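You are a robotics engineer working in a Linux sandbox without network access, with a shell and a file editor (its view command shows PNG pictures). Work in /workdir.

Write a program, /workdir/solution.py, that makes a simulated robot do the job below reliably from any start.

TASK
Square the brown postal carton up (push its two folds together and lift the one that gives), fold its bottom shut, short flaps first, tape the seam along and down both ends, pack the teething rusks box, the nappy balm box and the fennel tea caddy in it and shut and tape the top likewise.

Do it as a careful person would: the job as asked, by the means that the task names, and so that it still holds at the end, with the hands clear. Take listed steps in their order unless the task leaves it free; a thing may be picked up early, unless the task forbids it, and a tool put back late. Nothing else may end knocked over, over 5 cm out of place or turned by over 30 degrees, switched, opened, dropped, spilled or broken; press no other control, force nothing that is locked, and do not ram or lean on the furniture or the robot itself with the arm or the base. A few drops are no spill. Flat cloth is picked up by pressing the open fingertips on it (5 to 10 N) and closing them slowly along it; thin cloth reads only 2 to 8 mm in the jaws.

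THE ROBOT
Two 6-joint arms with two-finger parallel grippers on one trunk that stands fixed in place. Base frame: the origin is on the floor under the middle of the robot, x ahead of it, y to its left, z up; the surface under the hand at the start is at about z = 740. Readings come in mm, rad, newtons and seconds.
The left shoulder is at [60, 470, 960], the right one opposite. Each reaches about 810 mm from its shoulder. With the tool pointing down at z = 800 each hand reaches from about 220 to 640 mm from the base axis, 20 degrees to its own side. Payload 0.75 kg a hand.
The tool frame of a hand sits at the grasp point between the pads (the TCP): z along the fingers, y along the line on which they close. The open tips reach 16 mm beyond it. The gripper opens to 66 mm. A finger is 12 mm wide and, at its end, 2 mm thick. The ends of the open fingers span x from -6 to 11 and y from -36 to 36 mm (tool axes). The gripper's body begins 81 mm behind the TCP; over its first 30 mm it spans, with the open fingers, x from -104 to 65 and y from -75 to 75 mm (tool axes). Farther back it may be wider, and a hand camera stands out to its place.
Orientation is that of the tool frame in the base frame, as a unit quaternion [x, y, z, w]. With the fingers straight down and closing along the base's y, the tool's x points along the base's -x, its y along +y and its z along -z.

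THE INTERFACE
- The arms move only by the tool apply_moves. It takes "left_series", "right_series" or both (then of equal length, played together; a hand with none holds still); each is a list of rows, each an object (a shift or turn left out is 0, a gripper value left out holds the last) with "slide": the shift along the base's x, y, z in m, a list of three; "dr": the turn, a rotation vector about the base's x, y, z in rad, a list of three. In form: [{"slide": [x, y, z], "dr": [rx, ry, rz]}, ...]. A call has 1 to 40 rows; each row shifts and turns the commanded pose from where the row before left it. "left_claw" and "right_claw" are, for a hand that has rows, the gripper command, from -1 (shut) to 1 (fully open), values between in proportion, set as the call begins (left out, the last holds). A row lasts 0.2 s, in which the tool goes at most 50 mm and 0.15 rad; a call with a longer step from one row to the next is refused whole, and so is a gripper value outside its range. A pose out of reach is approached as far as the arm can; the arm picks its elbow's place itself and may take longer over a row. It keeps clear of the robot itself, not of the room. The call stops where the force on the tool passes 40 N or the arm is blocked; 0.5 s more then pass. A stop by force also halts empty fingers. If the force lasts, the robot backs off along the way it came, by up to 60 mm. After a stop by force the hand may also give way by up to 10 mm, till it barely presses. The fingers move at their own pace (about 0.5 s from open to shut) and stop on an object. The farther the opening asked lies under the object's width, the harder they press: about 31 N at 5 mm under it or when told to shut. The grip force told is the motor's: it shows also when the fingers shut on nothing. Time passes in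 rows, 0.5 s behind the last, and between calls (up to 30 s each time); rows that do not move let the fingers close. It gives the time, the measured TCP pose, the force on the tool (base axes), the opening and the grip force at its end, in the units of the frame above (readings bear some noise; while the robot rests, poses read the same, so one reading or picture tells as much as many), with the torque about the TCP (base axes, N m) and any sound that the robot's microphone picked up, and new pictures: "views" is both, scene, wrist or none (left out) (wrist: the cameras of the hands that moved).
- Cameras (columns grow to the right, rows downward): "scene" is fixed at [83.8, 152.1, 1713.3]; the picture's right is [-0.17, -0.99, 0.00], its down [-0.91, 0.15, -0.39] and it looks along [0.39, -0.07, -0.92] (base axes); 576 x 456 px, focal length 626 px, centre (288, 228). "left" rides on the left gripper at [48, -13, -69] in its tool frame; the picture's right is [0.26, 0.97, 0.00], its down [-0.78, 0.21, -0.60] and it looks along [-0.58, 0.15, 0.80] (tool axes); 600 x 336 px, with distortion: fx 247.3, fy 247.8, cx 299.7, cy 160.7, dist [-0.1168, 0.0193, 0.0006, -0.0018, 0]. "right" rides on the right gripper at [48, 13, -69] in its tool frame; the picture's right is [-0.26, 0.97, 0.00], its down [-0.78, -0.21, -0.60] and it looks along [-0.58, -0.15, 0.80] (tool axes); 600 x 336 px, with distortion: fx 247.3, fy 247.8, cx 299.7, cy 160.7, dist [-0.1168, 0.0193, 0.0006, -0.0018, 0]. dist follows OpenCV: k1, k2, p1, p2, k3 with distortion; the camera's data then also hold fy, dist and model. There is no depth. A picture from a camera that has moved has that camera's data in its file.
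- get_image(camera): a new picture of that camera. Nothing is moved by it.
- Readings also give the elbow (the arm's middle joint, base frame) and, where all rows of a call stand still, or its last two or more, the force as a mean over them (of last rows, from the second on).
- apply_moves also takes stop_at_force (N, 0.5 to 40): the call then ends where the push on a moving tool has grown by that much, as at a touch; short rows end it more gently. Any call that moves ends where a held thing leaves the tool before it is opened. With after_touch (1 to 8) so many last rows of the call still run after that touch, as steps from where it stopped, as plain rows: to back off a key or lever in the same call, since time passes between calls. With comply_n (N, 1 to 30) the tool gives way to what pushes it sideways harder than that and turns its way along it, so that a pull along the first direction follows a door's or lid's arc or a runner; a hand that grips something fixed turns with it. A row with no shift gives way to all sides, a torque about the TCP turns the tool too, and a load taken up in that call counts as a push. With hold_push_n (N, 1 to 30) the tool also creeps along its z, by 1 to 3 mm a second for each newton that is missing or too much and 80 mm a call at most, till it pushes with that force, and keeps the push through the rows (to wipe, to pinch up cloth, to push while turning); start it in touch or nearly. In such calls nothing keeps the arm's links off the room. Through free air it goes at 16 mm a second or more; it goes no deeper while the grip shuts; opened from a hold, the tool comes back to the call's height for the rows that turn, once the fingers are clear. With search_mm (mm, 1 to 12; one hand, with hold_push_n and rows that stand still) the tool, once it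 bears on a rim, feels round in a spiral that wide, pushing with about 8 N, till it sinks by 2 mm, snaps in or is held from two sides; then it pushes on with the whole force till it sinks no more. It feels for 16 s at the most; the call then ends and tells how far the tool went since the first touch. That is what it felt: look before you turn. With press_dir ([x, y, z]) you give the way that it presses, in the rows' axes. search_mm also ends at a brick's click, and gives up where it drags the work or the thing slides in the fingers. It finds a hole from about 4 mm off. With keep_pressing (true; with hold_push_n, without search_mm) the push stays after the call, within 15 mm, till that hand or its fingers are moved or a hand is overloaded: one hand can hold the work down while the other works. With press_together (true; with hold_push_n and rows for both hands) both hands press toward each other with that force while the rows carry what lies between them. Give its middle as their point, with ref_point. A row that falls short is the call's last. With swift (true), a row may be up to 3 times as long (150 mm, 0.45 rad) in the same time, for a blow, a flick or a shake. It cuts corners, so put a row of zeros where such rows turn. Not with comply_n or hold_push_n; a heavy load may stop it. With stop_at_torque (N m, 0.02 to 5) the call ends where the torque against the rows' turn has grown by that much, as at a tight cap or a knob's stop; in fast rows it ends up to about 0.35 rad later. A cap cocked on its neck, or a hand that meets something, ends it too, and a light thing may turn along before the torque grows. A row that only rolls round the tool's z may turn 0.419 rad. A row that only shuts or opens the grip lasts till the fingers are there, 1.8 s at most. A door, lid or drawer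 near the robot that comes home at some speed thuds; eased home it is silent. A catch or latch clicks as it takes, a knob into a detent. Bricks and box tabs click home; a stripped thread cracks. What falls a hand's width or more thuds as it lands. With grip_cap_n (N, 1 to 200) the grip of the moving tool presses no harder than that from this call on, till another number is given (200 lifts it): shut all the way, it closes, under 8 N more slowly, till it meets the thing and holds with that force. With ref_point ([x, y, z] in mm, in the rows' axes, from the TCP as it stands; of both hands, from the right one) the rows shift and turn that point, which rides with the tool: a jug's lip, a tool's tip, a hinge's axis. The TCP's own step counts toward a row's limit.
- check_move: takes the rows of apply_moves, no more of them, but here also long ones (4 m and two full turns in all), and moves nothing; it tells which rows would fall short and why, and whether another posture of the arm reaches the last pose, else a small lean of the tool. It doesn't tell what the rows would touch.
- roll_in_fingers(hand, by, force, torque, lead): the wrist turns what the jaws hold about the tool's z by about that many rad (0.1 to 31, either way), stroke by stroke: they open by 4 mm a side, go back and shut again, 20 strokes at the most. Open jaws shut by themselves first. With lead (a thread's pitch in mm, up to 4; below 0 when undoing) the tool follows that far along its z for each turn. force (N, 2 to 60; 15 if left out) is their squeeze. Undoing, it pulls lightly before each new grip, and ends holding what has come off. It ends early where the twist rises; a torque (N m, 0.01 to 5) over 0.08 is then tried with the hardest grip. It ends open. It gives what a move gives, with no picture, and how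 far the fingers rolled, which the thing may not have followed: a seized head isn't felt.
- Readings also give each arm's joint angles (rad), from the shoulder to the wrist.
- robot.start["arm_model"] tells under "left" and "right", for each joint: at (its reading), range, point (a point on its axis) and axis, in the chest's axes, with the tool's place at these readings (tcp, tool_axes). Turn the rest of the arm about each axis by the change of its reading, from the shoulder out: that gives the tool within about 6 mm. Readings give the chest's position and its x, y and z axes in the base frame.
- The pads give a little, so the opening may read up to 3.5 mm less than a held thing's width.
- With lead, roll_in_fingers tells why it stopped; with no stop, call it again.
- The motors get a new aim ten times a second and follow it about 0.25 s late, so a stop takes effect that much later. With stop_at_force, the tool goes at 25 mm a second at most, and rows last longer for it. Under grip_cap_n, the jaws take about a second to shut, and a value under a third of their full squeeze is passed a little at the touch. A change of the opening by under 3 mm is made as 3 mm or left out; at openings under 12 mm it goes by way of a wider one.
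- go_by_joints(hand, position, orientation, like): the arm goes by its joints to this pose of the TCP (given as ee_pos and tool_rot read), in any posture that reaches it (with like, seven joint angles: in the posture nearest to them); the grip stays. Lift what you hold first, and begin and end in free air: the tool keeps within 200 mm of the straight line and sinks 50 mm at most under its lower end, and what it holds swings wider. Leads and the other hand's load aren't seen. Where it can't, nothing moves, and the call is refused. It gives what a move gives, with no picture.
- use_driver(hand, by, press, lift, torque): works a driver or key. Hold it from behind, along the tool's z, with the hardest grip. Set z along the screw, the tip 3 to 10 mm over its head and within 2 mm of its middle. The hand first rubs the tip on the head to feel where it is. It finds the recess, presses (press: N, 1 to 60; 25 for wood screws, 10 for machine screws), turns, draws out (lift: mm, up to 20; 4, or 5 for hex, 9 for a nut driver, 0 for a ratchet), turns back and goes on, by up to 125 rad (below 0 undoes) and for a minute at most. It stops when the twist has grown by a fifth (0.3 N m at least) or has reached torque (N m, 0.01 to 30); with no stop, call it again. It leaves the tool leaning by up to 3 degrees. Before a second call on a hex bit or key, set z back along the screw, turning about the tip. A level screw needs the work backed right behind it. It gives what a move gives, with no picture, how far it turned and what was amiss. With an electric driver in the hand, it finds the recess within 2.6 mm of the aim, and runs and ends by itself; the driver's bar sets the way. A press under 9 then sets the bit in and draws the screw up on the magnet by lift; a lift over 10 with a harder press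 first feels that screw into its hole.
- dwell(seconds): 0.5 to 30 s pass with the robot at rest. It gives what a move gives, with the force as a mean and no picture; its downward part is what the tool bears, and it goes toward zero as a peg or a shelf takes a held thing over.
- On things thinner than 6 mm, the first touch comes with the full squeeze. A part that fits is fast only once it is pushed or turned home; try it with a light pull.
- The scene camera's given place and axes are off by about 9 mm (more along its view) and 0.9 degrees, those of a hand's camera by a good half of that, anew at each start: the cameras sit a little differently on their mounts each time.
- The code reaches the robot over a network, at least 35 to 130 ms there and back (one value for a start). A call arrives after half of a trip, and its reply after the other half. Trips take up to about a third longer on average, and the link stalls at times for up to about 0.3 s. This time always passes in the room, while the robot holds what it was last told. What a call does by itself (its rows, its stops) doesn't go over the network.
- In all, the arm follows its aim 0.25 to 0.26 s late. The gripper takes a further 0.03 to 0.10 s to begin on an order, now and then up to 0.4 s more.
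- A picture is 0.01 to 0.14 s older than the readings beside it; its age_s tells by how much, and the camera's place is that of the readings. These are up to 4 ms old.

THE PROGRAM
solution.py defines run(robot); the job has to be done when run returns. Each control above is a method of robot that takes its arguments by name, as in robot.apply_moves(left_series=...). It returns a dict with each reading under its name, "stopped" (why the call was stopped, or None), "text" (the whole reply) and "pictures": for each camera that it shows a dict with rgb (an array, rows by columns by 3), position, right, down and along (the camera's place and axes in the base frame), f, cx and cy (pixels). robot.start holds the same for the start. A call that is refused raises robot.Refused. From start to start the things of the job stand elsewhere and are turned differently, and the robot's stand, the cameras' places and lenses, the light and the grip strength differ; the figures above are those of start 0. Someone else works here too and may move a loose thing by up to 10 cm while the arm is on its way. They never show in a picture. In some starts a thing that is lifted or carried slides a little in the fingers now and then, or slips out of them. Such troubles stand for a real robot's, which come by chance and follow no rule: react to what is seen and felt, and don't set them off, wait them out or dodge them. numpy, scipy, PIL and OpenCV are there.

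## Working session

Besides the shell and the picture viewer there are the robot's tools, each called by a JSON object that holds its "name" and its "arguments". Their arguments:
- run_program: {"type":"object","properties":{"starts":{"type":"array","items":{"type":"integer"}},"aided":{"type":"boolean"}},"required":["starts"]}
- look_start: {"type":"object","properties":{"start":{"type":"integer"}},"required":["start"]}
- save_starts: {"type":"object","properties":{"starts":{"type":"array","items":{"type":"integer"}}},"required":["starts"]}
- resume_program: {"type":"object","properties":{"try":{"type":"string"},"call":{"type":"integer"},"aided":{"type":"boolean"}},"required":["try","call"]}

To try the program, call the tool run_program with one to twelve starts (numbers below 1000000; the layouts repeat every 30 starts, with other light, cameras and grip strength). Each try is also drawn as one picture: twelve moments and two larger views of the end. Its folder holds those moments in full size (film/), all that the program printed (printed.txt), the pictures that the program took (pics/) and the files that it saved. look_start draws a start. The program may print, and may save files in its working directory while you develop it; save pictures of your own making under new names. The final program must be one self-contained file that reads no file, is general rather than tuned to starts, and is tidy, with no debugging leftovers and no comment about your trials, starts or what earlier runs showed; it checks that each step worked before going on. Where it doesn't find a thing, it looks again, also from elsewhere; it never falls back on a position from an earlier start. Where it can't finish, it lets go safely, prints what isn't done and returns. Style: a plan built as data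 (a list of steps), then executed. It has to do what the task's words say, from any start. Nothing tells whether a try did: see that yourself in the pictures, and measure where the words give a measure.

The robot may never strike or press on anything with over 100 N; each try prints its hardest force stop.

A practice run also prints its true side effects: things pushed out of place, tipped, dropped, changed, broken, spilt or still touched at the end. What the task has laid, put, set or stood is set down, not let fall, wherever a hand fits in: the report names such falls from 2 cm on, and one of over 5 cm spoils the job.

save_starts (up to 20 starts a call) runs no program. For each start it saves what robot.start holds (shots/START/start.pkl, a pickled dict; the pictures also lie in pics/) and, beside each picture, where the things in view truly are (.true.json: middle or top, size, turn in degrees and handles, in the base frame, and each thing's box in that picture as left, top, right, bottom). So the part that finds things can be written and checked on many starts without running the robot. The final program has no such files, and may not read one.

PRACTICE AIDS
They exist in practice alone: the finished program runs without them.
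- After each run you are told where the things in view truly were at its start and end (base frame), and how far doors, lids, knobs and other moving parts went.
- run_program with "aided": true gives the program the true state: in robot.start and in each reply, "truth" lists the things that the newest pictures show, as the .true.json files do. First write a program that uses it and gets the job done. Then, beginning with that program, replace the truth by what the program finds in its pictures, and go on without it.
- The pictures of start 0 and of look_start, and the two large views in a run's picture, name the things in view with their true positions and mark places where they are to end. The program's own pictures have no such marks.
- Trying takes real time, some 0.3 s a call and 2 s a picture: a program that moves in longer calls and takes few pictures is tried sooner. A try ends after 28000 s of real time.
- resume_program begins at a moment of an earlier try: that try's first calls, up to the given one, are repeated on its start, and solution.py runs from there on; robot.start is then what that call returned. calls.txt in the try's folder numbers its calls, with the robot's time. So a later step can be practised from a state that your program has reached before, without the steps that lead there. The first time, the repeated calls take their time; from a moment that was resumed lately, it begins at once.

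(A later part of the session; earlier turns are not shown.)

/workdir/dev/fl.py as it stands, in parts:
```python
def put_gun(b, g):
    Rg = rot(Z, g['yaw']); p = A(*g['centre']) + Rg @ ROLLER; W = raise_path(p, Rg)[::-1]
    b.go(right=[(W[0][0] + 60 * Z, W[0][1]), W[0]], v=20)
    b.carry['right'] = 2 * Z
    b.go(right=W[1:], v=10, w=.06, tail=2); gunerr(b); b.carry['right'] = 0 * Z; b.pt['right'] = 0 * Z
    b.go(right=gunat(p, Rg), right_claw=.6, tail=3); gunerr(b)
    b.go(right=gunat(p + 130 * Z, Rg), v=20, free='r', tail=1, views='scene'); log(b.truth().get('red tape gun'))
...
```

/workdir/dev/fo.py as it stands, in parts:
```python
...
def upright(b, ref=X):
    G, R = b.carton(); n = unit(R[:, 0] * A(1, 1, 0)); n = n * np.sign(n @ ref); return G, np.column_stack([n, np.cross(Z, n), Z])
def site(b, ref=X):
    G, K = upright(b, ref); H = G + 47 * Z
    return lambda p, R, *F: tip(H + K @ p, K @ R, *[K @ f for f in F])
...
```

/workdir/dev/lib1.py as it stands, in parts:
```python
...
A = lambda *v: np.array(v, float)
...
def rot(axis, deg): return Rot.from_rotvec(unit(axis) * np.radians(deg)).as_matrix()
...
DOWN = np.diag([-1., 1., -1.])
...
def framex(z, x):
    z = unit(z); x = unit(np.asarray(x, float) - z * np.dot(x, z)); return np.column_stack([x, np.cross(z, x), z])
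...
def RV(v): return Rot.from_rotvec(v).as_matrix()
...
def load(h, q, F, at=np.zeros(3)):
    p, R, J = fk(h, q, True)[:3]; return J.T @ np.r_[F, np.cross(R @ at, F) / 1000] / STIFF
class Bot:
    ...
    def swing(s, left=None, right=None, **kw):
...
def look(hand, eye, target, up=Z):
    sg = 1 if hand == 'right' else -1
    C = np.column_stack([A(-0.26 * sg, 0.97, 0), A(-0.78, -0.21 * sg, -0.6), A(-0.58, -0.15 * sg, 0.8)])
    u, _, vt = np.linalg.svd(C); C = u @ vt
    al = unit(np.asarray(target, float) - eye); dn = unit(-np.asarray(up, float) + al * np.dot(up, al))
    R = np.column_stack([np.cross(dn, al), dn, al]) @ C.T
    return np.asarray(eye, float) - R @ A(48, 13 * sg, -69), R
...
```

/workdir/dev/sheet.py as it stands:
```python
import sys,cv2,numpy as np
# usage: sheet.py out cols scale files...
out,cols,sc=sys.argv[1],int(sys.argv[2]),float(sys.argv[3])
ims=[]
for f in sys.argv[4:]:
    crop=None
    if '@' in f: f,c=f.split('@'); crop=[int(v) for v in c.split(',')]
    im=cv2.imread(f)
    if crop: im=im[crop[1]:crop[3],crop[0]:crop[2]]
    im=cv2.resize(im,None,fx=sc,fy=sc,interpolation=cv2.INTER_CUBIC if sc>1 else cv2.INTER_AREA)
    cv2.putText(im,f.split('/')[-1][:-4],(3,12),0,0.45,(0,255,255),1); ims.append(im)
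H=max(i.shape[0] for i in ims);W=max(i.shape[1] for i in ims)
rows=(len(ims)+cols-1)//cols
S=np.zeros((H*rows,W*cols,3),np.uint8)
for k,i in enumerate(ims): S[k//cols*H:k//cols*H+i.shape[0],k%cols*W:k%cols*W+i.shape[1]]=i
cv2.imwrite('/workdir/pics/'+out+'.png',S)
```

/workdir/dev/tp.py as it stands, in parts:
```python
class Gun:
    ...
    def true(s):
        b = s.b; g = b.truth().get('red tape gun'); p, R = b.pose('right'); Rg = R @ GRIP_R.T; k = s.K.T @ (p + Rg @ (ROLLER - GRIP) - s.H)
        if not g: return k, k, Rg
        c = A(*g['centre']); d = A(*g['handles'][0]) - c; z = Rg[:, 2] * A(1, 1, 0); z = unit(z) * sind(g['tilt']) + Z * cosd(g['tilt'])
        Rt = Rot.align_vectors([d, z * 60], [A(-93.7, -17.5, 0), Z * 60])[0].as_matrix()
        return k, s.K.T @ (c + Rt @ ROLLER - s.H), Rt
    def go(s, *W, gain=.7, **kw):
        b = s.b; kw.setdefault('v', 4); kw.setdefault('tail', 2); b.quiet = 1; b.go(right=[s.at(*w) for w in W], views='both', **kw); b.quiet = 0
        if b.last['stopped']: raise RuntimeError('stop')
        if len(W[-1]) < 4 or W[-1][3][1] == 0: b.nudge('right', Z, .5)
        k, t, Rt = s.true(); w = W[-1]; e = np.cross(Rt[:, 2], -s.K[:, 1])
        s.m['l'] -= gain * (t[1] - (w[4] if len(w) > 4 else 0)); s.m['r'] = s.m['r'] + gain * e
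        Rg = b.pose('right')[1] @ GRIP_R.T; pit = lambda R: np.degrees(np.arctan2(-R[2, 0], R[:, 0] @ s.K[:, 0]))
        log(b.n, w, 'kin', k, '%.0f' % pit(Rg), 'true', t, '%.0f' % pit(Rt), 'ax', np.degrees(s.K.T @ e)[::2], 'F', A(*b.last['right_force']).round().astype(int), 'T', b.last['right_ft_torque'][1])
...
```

View /workdir/pics/a.png

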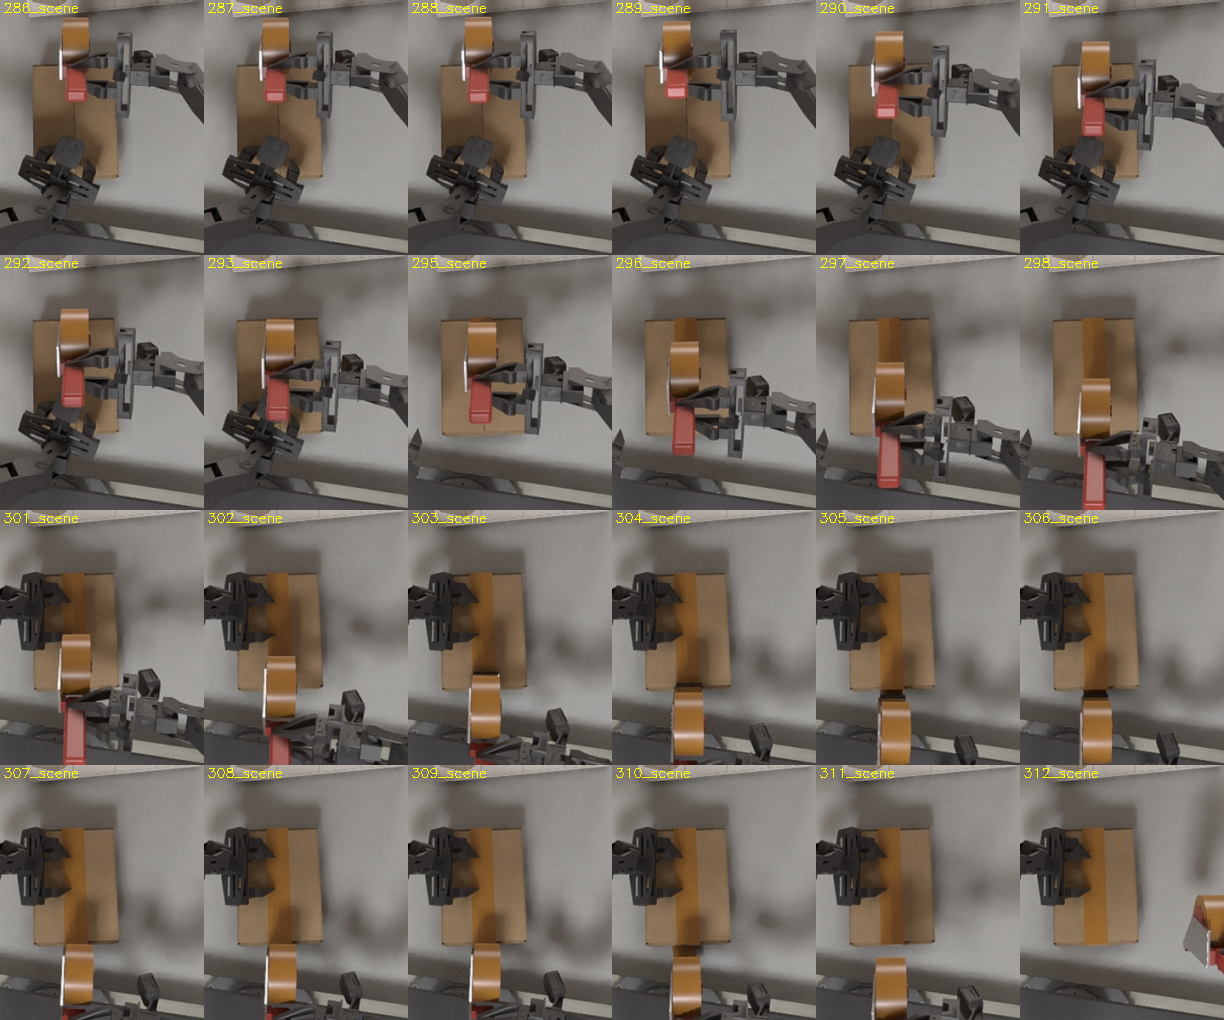

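View /workdir/runs/062_start5/film.png

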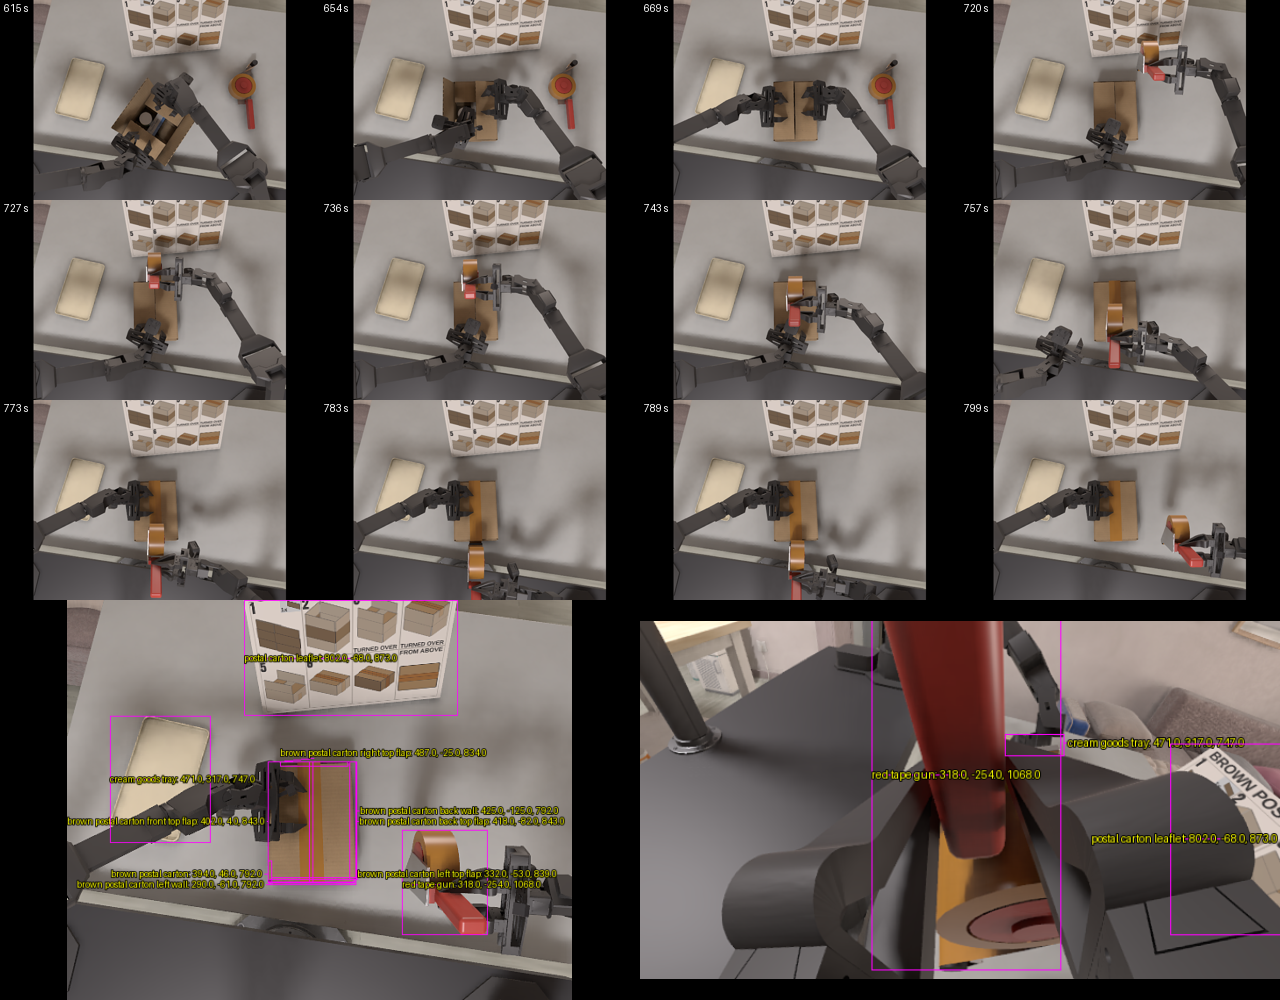

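```bash
cd /workdir/dev
cat >> tp.py <<'EOF'
def unhold2(b):
    at = site(b); R = rot(X, -40) @ framex(-Z, -Y)
    b.go(left=at(A(25, 10, 9), R), v=5); b.go(left=[at(A(25, 15, 40), R), at(A(25, 170, 120), R)], v=20, free='l')
def inspect(b):
    G, K = upright(b); H = G + 30 * Z
    R = K @ framex(rot(Z, 60) @ X, rot(Z, -30) @ X)
    b.swing(right=(H + K @ A(175, -170, 90), R)); b.go(right=(H + K @ A(175, -70, 10), R), views='wrist', tail=1)
    b.go(right=(H + K @ A(175, -170, 90), R)); b.swing(right=(A(400, -400, 1000), DOWN))
    b.swing(left=look('left', H + K @ A(-215, 60, 170), H + K @ A(-122, 0, 0), X), views='both', tail=1)
EOF
cat > m.py <<'EOF'
def run(robot):
    b = Bot(robot); g = dict(centre=[548, -419, 769], yaw=9)
    unhold2(b); put_gun(b, g); inspect(b)
EOF
./R 062 259
```

```text
(no output)
```

{"name": "resume_program", "arguments": {"try": "062_start5", "call": 259, "aided": true}}

```text
start 5: the program ran to its end; ended at 854 s after 12 calls; force stops 0; side effects: none; picture: runs/063_start5/film.png
truly, at the start (base frame, mm): brown postal carton middle [446.0, 0.0, 742.0], turned -89.0 degrees; teething rusks box middle [556.0, 310.0, 779.0], turned -95.0 degrees; brown postal carton inside top [401.0, -1.0, 828.0], turned -89.0 degrees; nappy balm box middle [382.0, 325.0, 761.0], turned -91.0 degrees; fennel tea caddy middle [469.0, 317.0, 780.0], turned -95.0 degrees; brown postal carton front bottom flap middle [352.0, -2.0, 742.0], turned to 0.0 degrees (shut 90.0, open 0.0); brown postal carton left bottom flap middle [355.0, 33.0, 749.0], turned to 0.0 degrees (shut 90.0, open 0.0); brown postal carton back bottom flap middle [356.0, -172.0, 752.0], turned to 0.0 degrees (shut 90.0, open 0.0); brown postal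 carton left wall middle [445.0, 35.0, 749.0], turned to 2.0 degrees (shut 90.0, open 0.0); brown postal carton back wall middle [450.0, -170.0, 752.0], turned to 178.0 degrees (shut 90.0, open 0.0); brown postal carton left top flap middle [535.0, 38.0, 749.0], turned to 0.0 degrees (shut 90.0, open 0.0); brown postal carton front top flap middle [540.0, 3.0, 742.0], turned to 0.0 degrees (shut 90.0, open 0.0); brown postal carton back top flap middle [544.0, -167.0, 752.0], turned to 0.0 degrees (shut 90.0, open 0.0); cream goods tray middle [471.0, 317.0, 747.0], turned -95.0 degrees
truly, at the end (base frame, mm): brown postal carton middle [394.0, 46.0, 792.0], turned 10.0 degrees; brown postal carton left top flap middle [332.0, -53.0, 839.0], turned to 90.1 degrees (shut 90.0, open 0.0); brown postal carton left wall middle [290.0, -61.0, 792.0], turned to 90.0 degrees (shut 90.0, open 0.0); brown postal carton front top flap middle [402.0, 4.0, 843.0], turned to 90.3 degrees (shut 90.0, open 0.0); brown postal carton back top flap middle [418.0, -82.0, 843.0], turned to 90.1 degrees (shut 90.0, open 0.0); brown postal carton back wall middle [425.0, -125.0, 792.0], turned to 90.0 degrees (shut 90.0, open 0.0); brown postal carton back bottom flap middle [418.0, -82.0, 742.0], turned to 90.0 degrees (shut 90.0, open 0.0); brown postal carton right top flap middle [487.0, -25.0, 834.0], turned to 96.3 degrees (shut 90.0, open 0.0); red tape gun middle [557.0, -423.0, 769.0], turned 3.0 degrees; brown postal carton right wall middle [530.0, -17.0, 792.0], turned to 90.0 degrees (shut 90.0, open 0.0)
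truly, parts that move: brown postal carton front bottom flap turns from 90 (shut) to 0 (open) degrees: 0 at the start, 0 to 90.1 on the way, 90.1 at the end; brown postal carton left bottom flap turns from 90 (shut) to 0 (open) degrees: 0 at the start, 0 to 89.8 on the way, 89.8 at the end; brown postal carton back bottom flap turns from 90 (shut) to 0 (open) degrees: 0 at the start, 0 to 90.1 on the way, 90 at the end; brown postal carton left wall turns from 90 (shut) to 0 (open) degrees: 2 at the start, 2 to 90.2 on the way, 90 at the end; brown postal carton back wall turns from 90 (shut) to 0 (open) degrees: 178 at the start, 89.8 to 178 on the way, 90 at the end; brown postal carton left top flap turns from 90 (shut) to 0 (open) degrees: 0 at the start, 0 to 93.5 on the way, 90.1 at the end; brown postal carton front top flap turns from 90 (shut) to 0 (open) degrees: 0 at the start, -24.2 to 90.4 on the way, 90.3 at the end; brown postal carton back top flap turns from 90 (shut) to 0 (open) degrees: 0 at the start, -23.9 to 90.5 on the way, 90.1 at the end
```

```bash
cd /workdir; dev/L | cut -c1-170 | tail -22; P=$(ls -d runs/* | tail -1)/pics; python3 dev/sheet.py a 2 1 $(ls $P/*.png | tail -3)
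```

```text
1 l [431 -15 863] e [0. -0.1 2.2] 0.3 F [1 0 -5]
2 l [401 142 972] e [-1.2 -0.4 0.4] 0.4 F [8 -6 -2]
3 r [557 -471 1027] e [-0.4 0.7 -1.8] 1.1 F [1 -1 -1]
4 r [510 -441 771] e [2.8 2.5 0.2] 0.5 F [0 -1 10]
gun [6.2 -6.4 0.6] h [4.5 2.7 -0.9] 3.0 1 [738.0, 803.0] w 21.7 []
5 r [508 -441 767] e [0.9 2.5 -4.1] 0.4 F [0 0 3]
gun [7. -7.6 4.1] h [5.4 2.6 4.2] 3.0 0 [740.0, 798.0] w 52.6 []
6 r [506 -441 896] e [-1.4 2.6 -5.2] 0.7 F [0 0 -6]
{'name': 'red tape gun', 'centre': [557.0, -423.0, 769.0], 'size': [307.0, 125.0, 58.0], 'yaw': 3.0, 'tilt': 0, 'foot_top_z': [740.0, 798.0], 'handles': [[464.0, -445.0, 
7 r [613 -177 912] e [0.8 -1.6 -0.7] 0.4 F [-9 -2 4]
8 r [595 -76 832] e [0.1 0.1 -0.1] 0.5 F [-10 -5 7]
9 r [615 -177 912] e [2.1 -2.4 -0.4] 0.4 F [12 2 -7]
10 r [402 -400 1001] e [1.5 -0.3 0.7] 0.4 F [10 2 1]
12 l [232 -36 921] e [0.8 0.5 -0.7] 0.4 F [1 9 2]
```

View /workdir/pics/a.png

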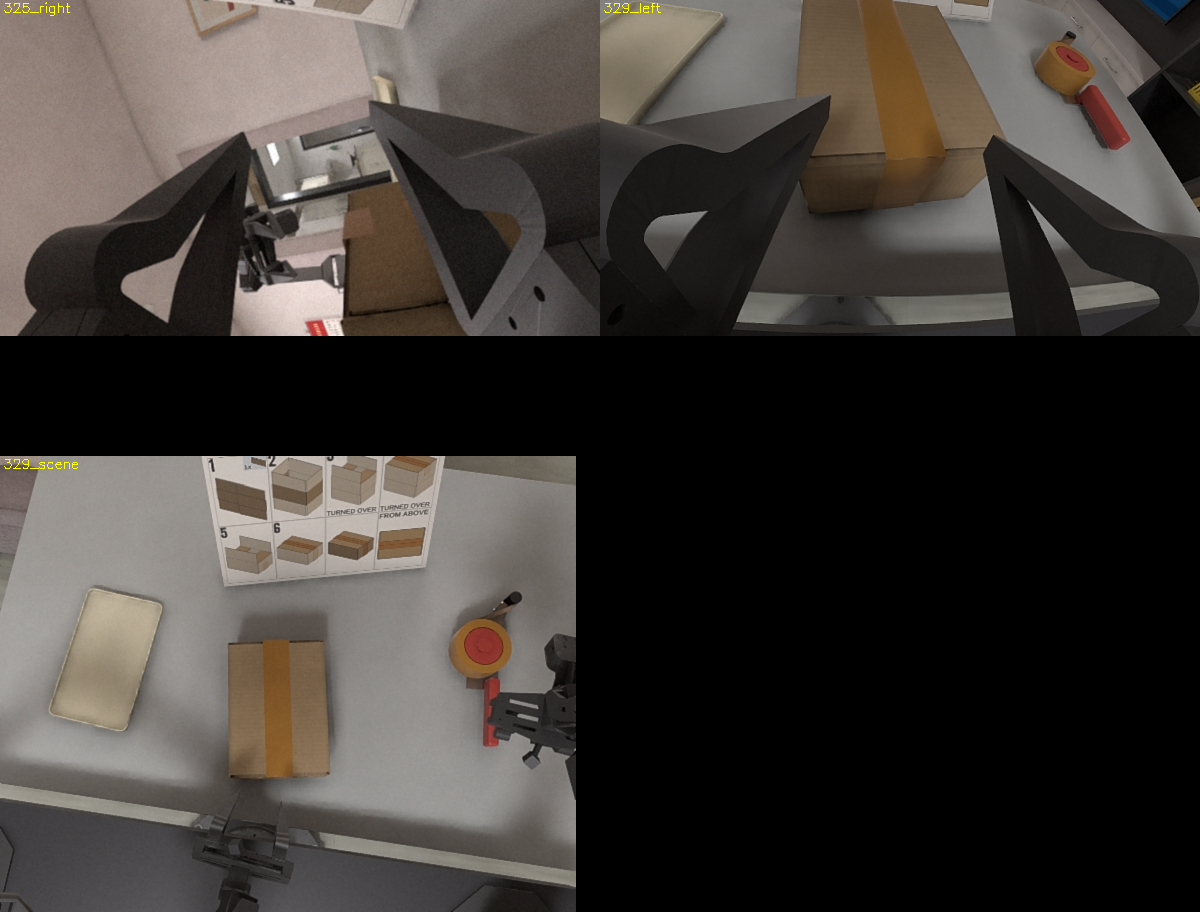

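```bash
cd /workdir; ls shots/3/pics; python3 - <<'EOF'
import json,glob
for c in ('scene','left'):
    T=json.load(open(glob.glob('/workdir/shots/3/pics/*%s.true.json'%c)[0]))
    for t in (T if isinstance(T,list) else T['things'])[:30]: print(c,{k:v for k,v in t.items() if k in('name','centre','size','yaw','box','tilt')})
print(T[0] if isinstance(T,list) else T.keys())
EOF
python3 dev/sheet.py a 5 0.45 $(for i in $(seq 0 19); do ls shots/$i/pics/*scene.png; done)
```

```text
000_left.json
000_left.png
000_left.true.json
000_right.json
000_right.png
000_right.true.json
000_scene.json
000_scene.png
000_scene.true.json
scene {'name': 'brown postal carton', 'centre': [441.0, 16.0, 742.0], 'size': [240.0, 101.0, 4.0], 'yaw': -91.0, 'tilt': 0}
scene {'name': 'teething rusks box', 'centre': [494.0, 307.0, 779.0], 'size': [105.0, 46.0, 70.0], 'yaw': -87.0, 'tilt': 0, 'box': [110, 207, 171, 239]}
scene {'name': 'brown postal carton inside', 'size': [228.0, 158.0], 'yaw': -91.0}
scene {'name': 'nappy balm box', 'centre': [319.0, 299.0, 761.0], 'size': [110.0, 40.0, 34.0], 'yaw': -83.0, 'tilt': 0, 'box': [119, 295, 178, 324]}
scene {'name': 'fennel tea caddy', 'centre': [407.0, 303.0, 780.0], 'size': [53.0, 53.0, 72.0], 'yaw': -87.0, 'tilt': 0, 'box': [125, 251, 161, 279]}
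scene {'name': 'brown postal carton front bottom flap', 'centre': [348.0, 18.0, 742.0], 'box': [230, 299, 311, 310]}
scene {'name': 'brown postal carton left bottom flap', 'centre': [352.0, 53.0, 749.0], 'box': [229, 265, 308, 308]}
scene {'name': 'brown postal carton back bottom flap', 'centre': [345.0, -152.0, 752.0], 'box': [311, 260, 423, 307]}
scene {'name': 'brown postal carton left wall', 'centre': [442.0, 52.0, 749.0], 'box': [226, 219, 307, 268]}
scene {'name': 'brown postal carton back wall', 'centre': [439.0, -153.0, 752.0], 'box': [305, 213, 422, 262]}
scene {'name': 'brown postal carton front top flap', 'centre': [535.0, 15.0, 742.0], 'box': [227, 180, 306, 219]}
scene {'name': 'brown postal carton left top flap', 'centre': [532.0, 50.0, 749.0], 'box': [226, 181, 304, 224]}
scene {'name': 'brown postal carton back top flap', 'centre': [533.0, -155.0, 752.0], 'box': [305, 174, 416, 216]}
scene {'name': 'cream goods tray', 'centre': [409.0, 303.0, 747.0], 'size': [160.0, 270.0, 14.0], 'yaw': -87.0, 'tilt': 0, 'box': [107, 200, 191, 334]}
scene {'name': 'red tape gun', 'centre': [460.0, -416.0, 769.0], 'size': [307.0, 125.0, 58.0], 'yaw': 31.0, 'tilt': 0, 'box': [444, 145, 545, 280]}
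left {'name': 'brown postal carton', 'centre': [441.0, 16.0, 742.0], 'size': [240.0, 101.0, 4.0], 'yaw': -91.0, 'tilt': 0, 'box': [137, -9, 148, 59]}
left {'name': 'teething rusks box', 'centre': [494.0, 307.0, 779.0], 'size': [105.0, 46.0, 70.0], 'yaw': -87.0, 'tilt': 0, 'box': [192, 63, 271, 119]}
left {'name': 'brown postal carton inside', 'size': [228.0, 158.0], 'yaw': -91.0}
left {'name': 'nappy balm box', 'centre': [319.0, 299.0, 761.0], 'size': [110.0, 40.0, 34.0], 'yaw': -83.0, 'tilt': 0, 'box': [210, -38, 298, -8]}
left {'name': 'fennel tea caddy', 'centre': [407.0, 303.0, 780.0], 'size': [53.0, 53.0, 72.0], 'yaw': -87.0, 'tilt': 0, 'box': [215, 10, 263, 55]}
left {'name': 'brown postal carton front bottom flap', 'centre': [348.0, 18.0, 742.0], 'box': [141, -30, 146, -8]}
left {'name': 'brown postal carton left bottom flap', 'centre': [352.0, 53.0, 749.0], 'box': [73, -30, 144, 2]}
left {'name': 'brown postal carton back bottom flap', 'centre': [345.0, -152.0, 752.0]}
left {'name': 'brown postal carton left wall', 'centre': [442.0, 52.0, 749.0], 'box': [30, -30, 149, 65]}
left {'name': 'brown postal carton back wall', 'centre': [439.0, -153.0, 752.0], 'box': [-24, -20, 51, 38]}
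left {'name': 'brown postal carton front top flap', 'centre': [535.0, 15.0, 742.0], 'box': [41, 25, 143, 92]}
left {'name': 'brown postal carton left top flap', 'centre': [532.0, 50.0, 749.0], 'box': [41, 22, 143, 93]}
left {'name': 'brown postal carton back top flap', 'centre': [533.0, -155.0, 752.0], 'box': [-25, 9, 57, 86]}
left {'name': 'cream goods tray', 'centre': [409.0, 303.0, 747.0], 'size': [160.0, 270.0, 14.0], 'yaw': -87.0, 'tilt': 0, 'box': [189, -38, 318, 123]}
left {'name': 'red tape gun', 'centre': [460.0, -416.0, 769.0], 'size': [307.0, 125.0, 58.0], 'yaw': 31.0, 'tilt': 0}
dict_keys(['time_s', 'things'])
```

View /workdir/pics/a.png

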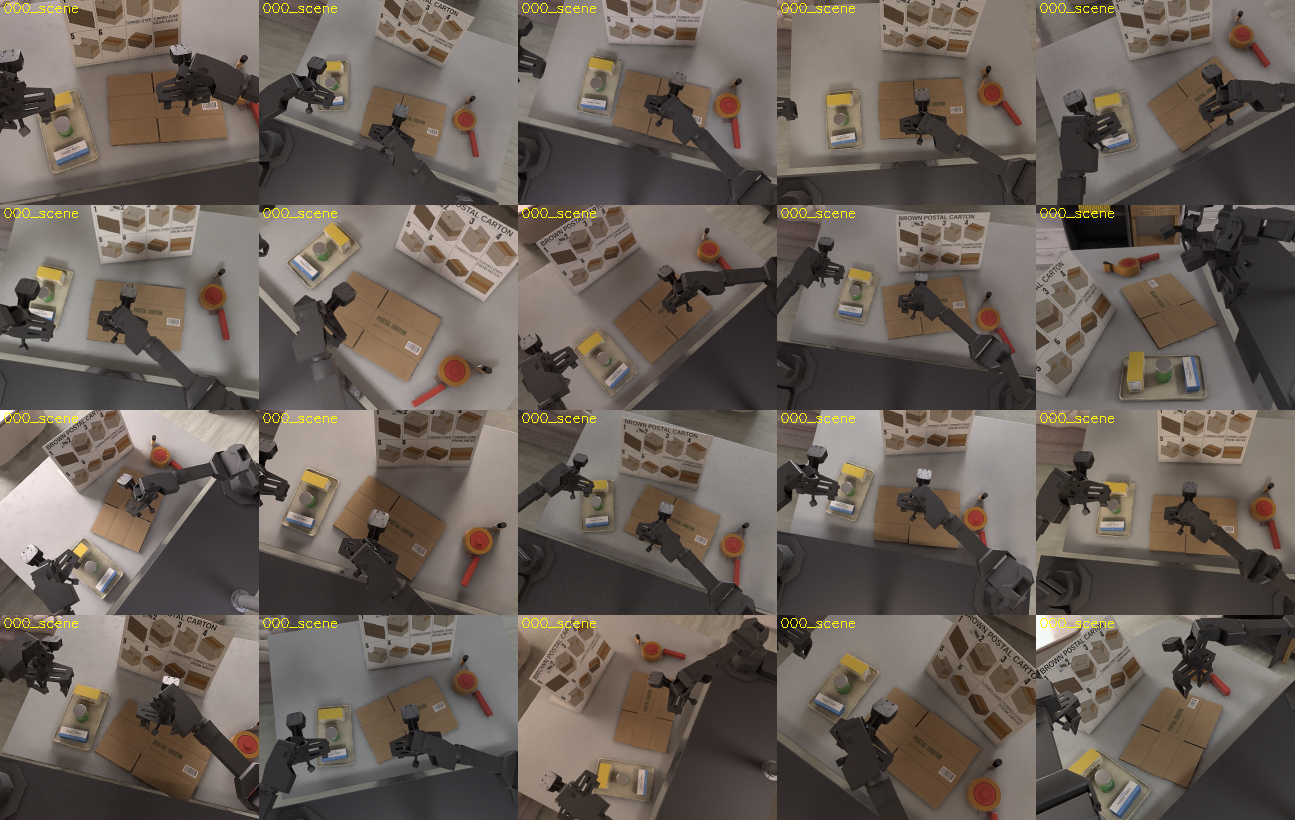

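```bash
cd /workdir; cat > /tmp/c.py <<'EOF'
import sys,glob,itertools
for f in 'lib1.py'.split(): exec(open('/workdir/dev/'+f).read())
from scipy.optimize import least_squares
def proj(P,W,x):
    C=np.column_stack([P['right'],P['down'],P['along']]); c=(W-np.array(P['position'])-x[:3])@(RV(np.radians(x[3:]))@C); a,b=c[:,0]/c[:,2],c[:,1]/c[:,2]
    k1,k2,p1,p2,k3=P.get('dist',[0]*5); r=a*a+b*b; s=1+k1*r+k2*r*r
    return np.c_[P['cx']+P['f']*(a*s+2*p1*a*b+p2*(r+2*a*a)),P['cy']+P.get('fy',P['f'])*(b*s+p1*(r+2*b*b)+2*p2*a*b)]
for n in range(20):
    st=pickle.load(open('/workdir/shots/%d/start.pkl'%n,'rb')); o=str(n)
    for cam in ('scene','left','right'):
        P=st['pictures'][cam]; T=json.load(open(glob.glob('/workdir/shots/%d/pics/*%s.true.json'%(n,cam))[0]))['things']; h,w=P['rgb'].shape[:2]
        T=[t for t in T if 'box' in t and 'size' in t and any(k in t['name'] for k in ('rusks','balm','tray') ) or (t['name']=='brown postal carton' and 'box' in t and 0)]
        def f(x):
            r=[]
            for t in T:
                W=A(*t['centre'])+(np.array(list(itertools.product((-.5,.5),repeat=3)))*t['size'])@rot(Z,t['yaw']).T; u=proj(P,W,x); e=np.r_[u.min(0),u.max(0)]-t['box']
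                if min(t['box'][:2])>0 and t['box'][2]<w and t['box'][3]<h: r+=list(e)
            return np.r_[r,x[:3]/(6 if cam=='scene' else 6),x[3:]/(.6 if cam=='scene' else 3)]
        if len(f(np.zeros(6)))<=6: continue
        r=least_squares(f,np.zeros(6),loss='soft_l1'); o+=' | %s %s res %.1f/%d'%(cam[0],r.x,np.abs(r.fun[:-6]).mean(),len(r.fun)-6)
    P=st['pictures']['scene']; print(o,'cam',np.round(P['position']).astype(int),int(P['f']),P['rgb'].shape[:2],'dist' in P)
EOF
python3 /tmp/c.py
```

```text
0 | s [-2.4 -0.9 -0.8 -0.9  0.7  0.7] res 2.8/12 | l [-2.3  0.4 -1.5  0.1 -0.1 -0.3] res 0.4/8 cam [  84  152 1713] 626 (456, 576) False
1 | s [ 1.3 -2.6  0.6 -1.4 -0.2 -0.1] res 0.8/12 | l [-5.3 -0.6 -0.1 -2.3 -0.9  2.9] res 0.6/12 | r [-2.8 -7.9 10.9  0.1 -5.5  7.6] res 32.3/4 cam [ 289   -5 1765] 425 (456, 576) False
2 | s [ 0.2 -3.   3.5 -0.3 -0.2 -0.3] res 0.5/12 | l [ 1.3  1.  -1.2  1.9 -1.1  0.8] res 0.1/4 cam [ 266   14 1743] 480 (456, 576) False
3 | s [ 2.6 -3.1  0.1 -0.6 -0.9  0.7] res 0.5/12 | l [-1.8 -1.  -1.4 -1.5  2.5  1.6] res 0.2/4 cam [ 317   23 1779] 481 (456, 576) False
4 | s [-5.6  1.5  8.   0.4  0.5  0.3] res 0.7/12 | l [ 3.8  1.1 -6.8  3.8  0.4  0.4] res 0.2/8 cam [ 208  191 1733] 496 (456, 576) False
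5 | s [-1.4 -0.6 15.4  0.5  0.3 -1.5] res 2.0/12 | l [-4.2 -1.8  4.   1.4 -0.5 -2.1] res 1.4/12 cam [ 259  -82 1773] 531 (456, 576) False
6 | s [ -2.3 -18.4  12.9  -0.3   0.    0.2] res 1.2/12 | l [ 2.8 -2.2  0.2 -1.1 -1.  -3. ] res 0.5/12 | r [-33.    2.9   0.3   1.2  -1.5  -3.5] res 9.6/8 cam [ 315 -230 1777] 603 (456, 576) False
7 | s [-3.  -1.  16.5 -0.   0.2  0.1] res 1.0/12 | l [-1.  -0.1 -0.4  0.2  0.5  2.4] res 0.2/4 cam [ 207  248 1754] 493 (456, 576) False
8 | s [-3.2 -2.9  2.6 -0.5  0.5 -0.9] res 0.6/12 | l [-2.2 -0.6  4.9  2.8 -1.  -1.1] res 1.5/4 cam [  10  -17 2067] 626 (456, 576) False
9 | s [-3.7  1.8 -0.   0.2  0.7  0.1] res 0.4/12 | l [-4.5 -0.8  5.4 -1.4  0.1  1.3] res 0.9/12 cam [ 548  700 1451] 527 (456, 576) False
10 | s [-2.1  1.3 25.6  0.3  0.3  0.4] res 2.6/12 | l [ 1.8  1.7 -3.2  1.4 -1.8  5. ] res 0.2/4 cam [ 232  210 1771] 453 (456, 576) False
11 | s [-1.  -1.7 13.5  0.2 -0.1 -0.2] res 0.7/12 | l [ 1.4  0.8 -3.3  1.3  0.3  1.8] res 0.3/4 | r [-0.8 -4.   7.3 -1.4 -8.9  5.9] res 24.2/4 cam [ 274 -109 1795] 553 (456, 576) False
12 | s [-2.9  1.   3.   0.3  0.5  0.4] res 0.3/12 | l [ 1.5  0.3  0.1 -1.6 -1.2  3. ] res 0.3/4 | r [ 1.2 -0.1  2.  -0.3 -6.5  6.6] res 3.6/4 cam [  70  -94 2089] 626 (456, 576) False
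13 | s [-4.  -5.   8.8 -0.4  0.4 -0.3] res 0.9/12 | l [ 1.7  1.4 -8.3  0.5 -0.4 -1.5] res 0.3/8 cam [ 194  -47 1776] 481 (456, 576) False
14 | s [ 0.6  0.2 19.4  0.3 -0.6 -0.9] res 0.6/12 | l [-1.  -0.9  1.5 -2.  -0.4 -0.5] res 0.3/4 cam [ 180   70 1784] 500 (456, 576) False
15 | s [-2.2 -2.8 18.1 -0.  -0.3 -0.2] res 0.8/12 | l [-2.  -0.8 -1.1 -0.6  2.5  2.5] res 0.4/4 cam [  75    7 1679] 539 (456, 576) False
16 | s [-0.3 -2.   0.7 -0.4  0.2 -0. ] res 0.3/12 | l [ 1.4 -2.5 -3.3 -1.7 -0.8  1.4] res 0.3/8 | r [-1.1 -3.5  5.7 -3.4 -5.6  4.4] res 9.4/4 cam [ 233   96 1793] 513 (456, 576) False
17 | s [-1.9  1.8  9.4  0.4  0.3  0.1] res 0.6/12 | l [-0.2  0.4  1.1  2.9 -1.1 -1.8] res 0.2/4 | r [ 2.9  0.2  1.2 -1.3 -3.5  3.1] res 3.0/4 cam [ 261  300 1794] 475 (456, 576) False
18 | s [ -2.  -12.   18.   -0.3  -0.1  -0.2] res 1.5/12 | l [-0.5  0.7 -1.   0.9  1.1  2.1] res 0.1/4 | r [-69.3   0.1   2.7  -2.   -9.7  -1.6] res 10.1/12 cam [ 234 -178 1709] 599 (456, 576) False
19 | s [ 3.8 -1.5  4.8 -0.7 -0.4  0.5] res 2.6/8 | l [ 0.8 -0.8 -7.6 -0.3 -0.6  2.1] res 0.2/4 cam [   6  414 1562] 563 (456, 576) False
```

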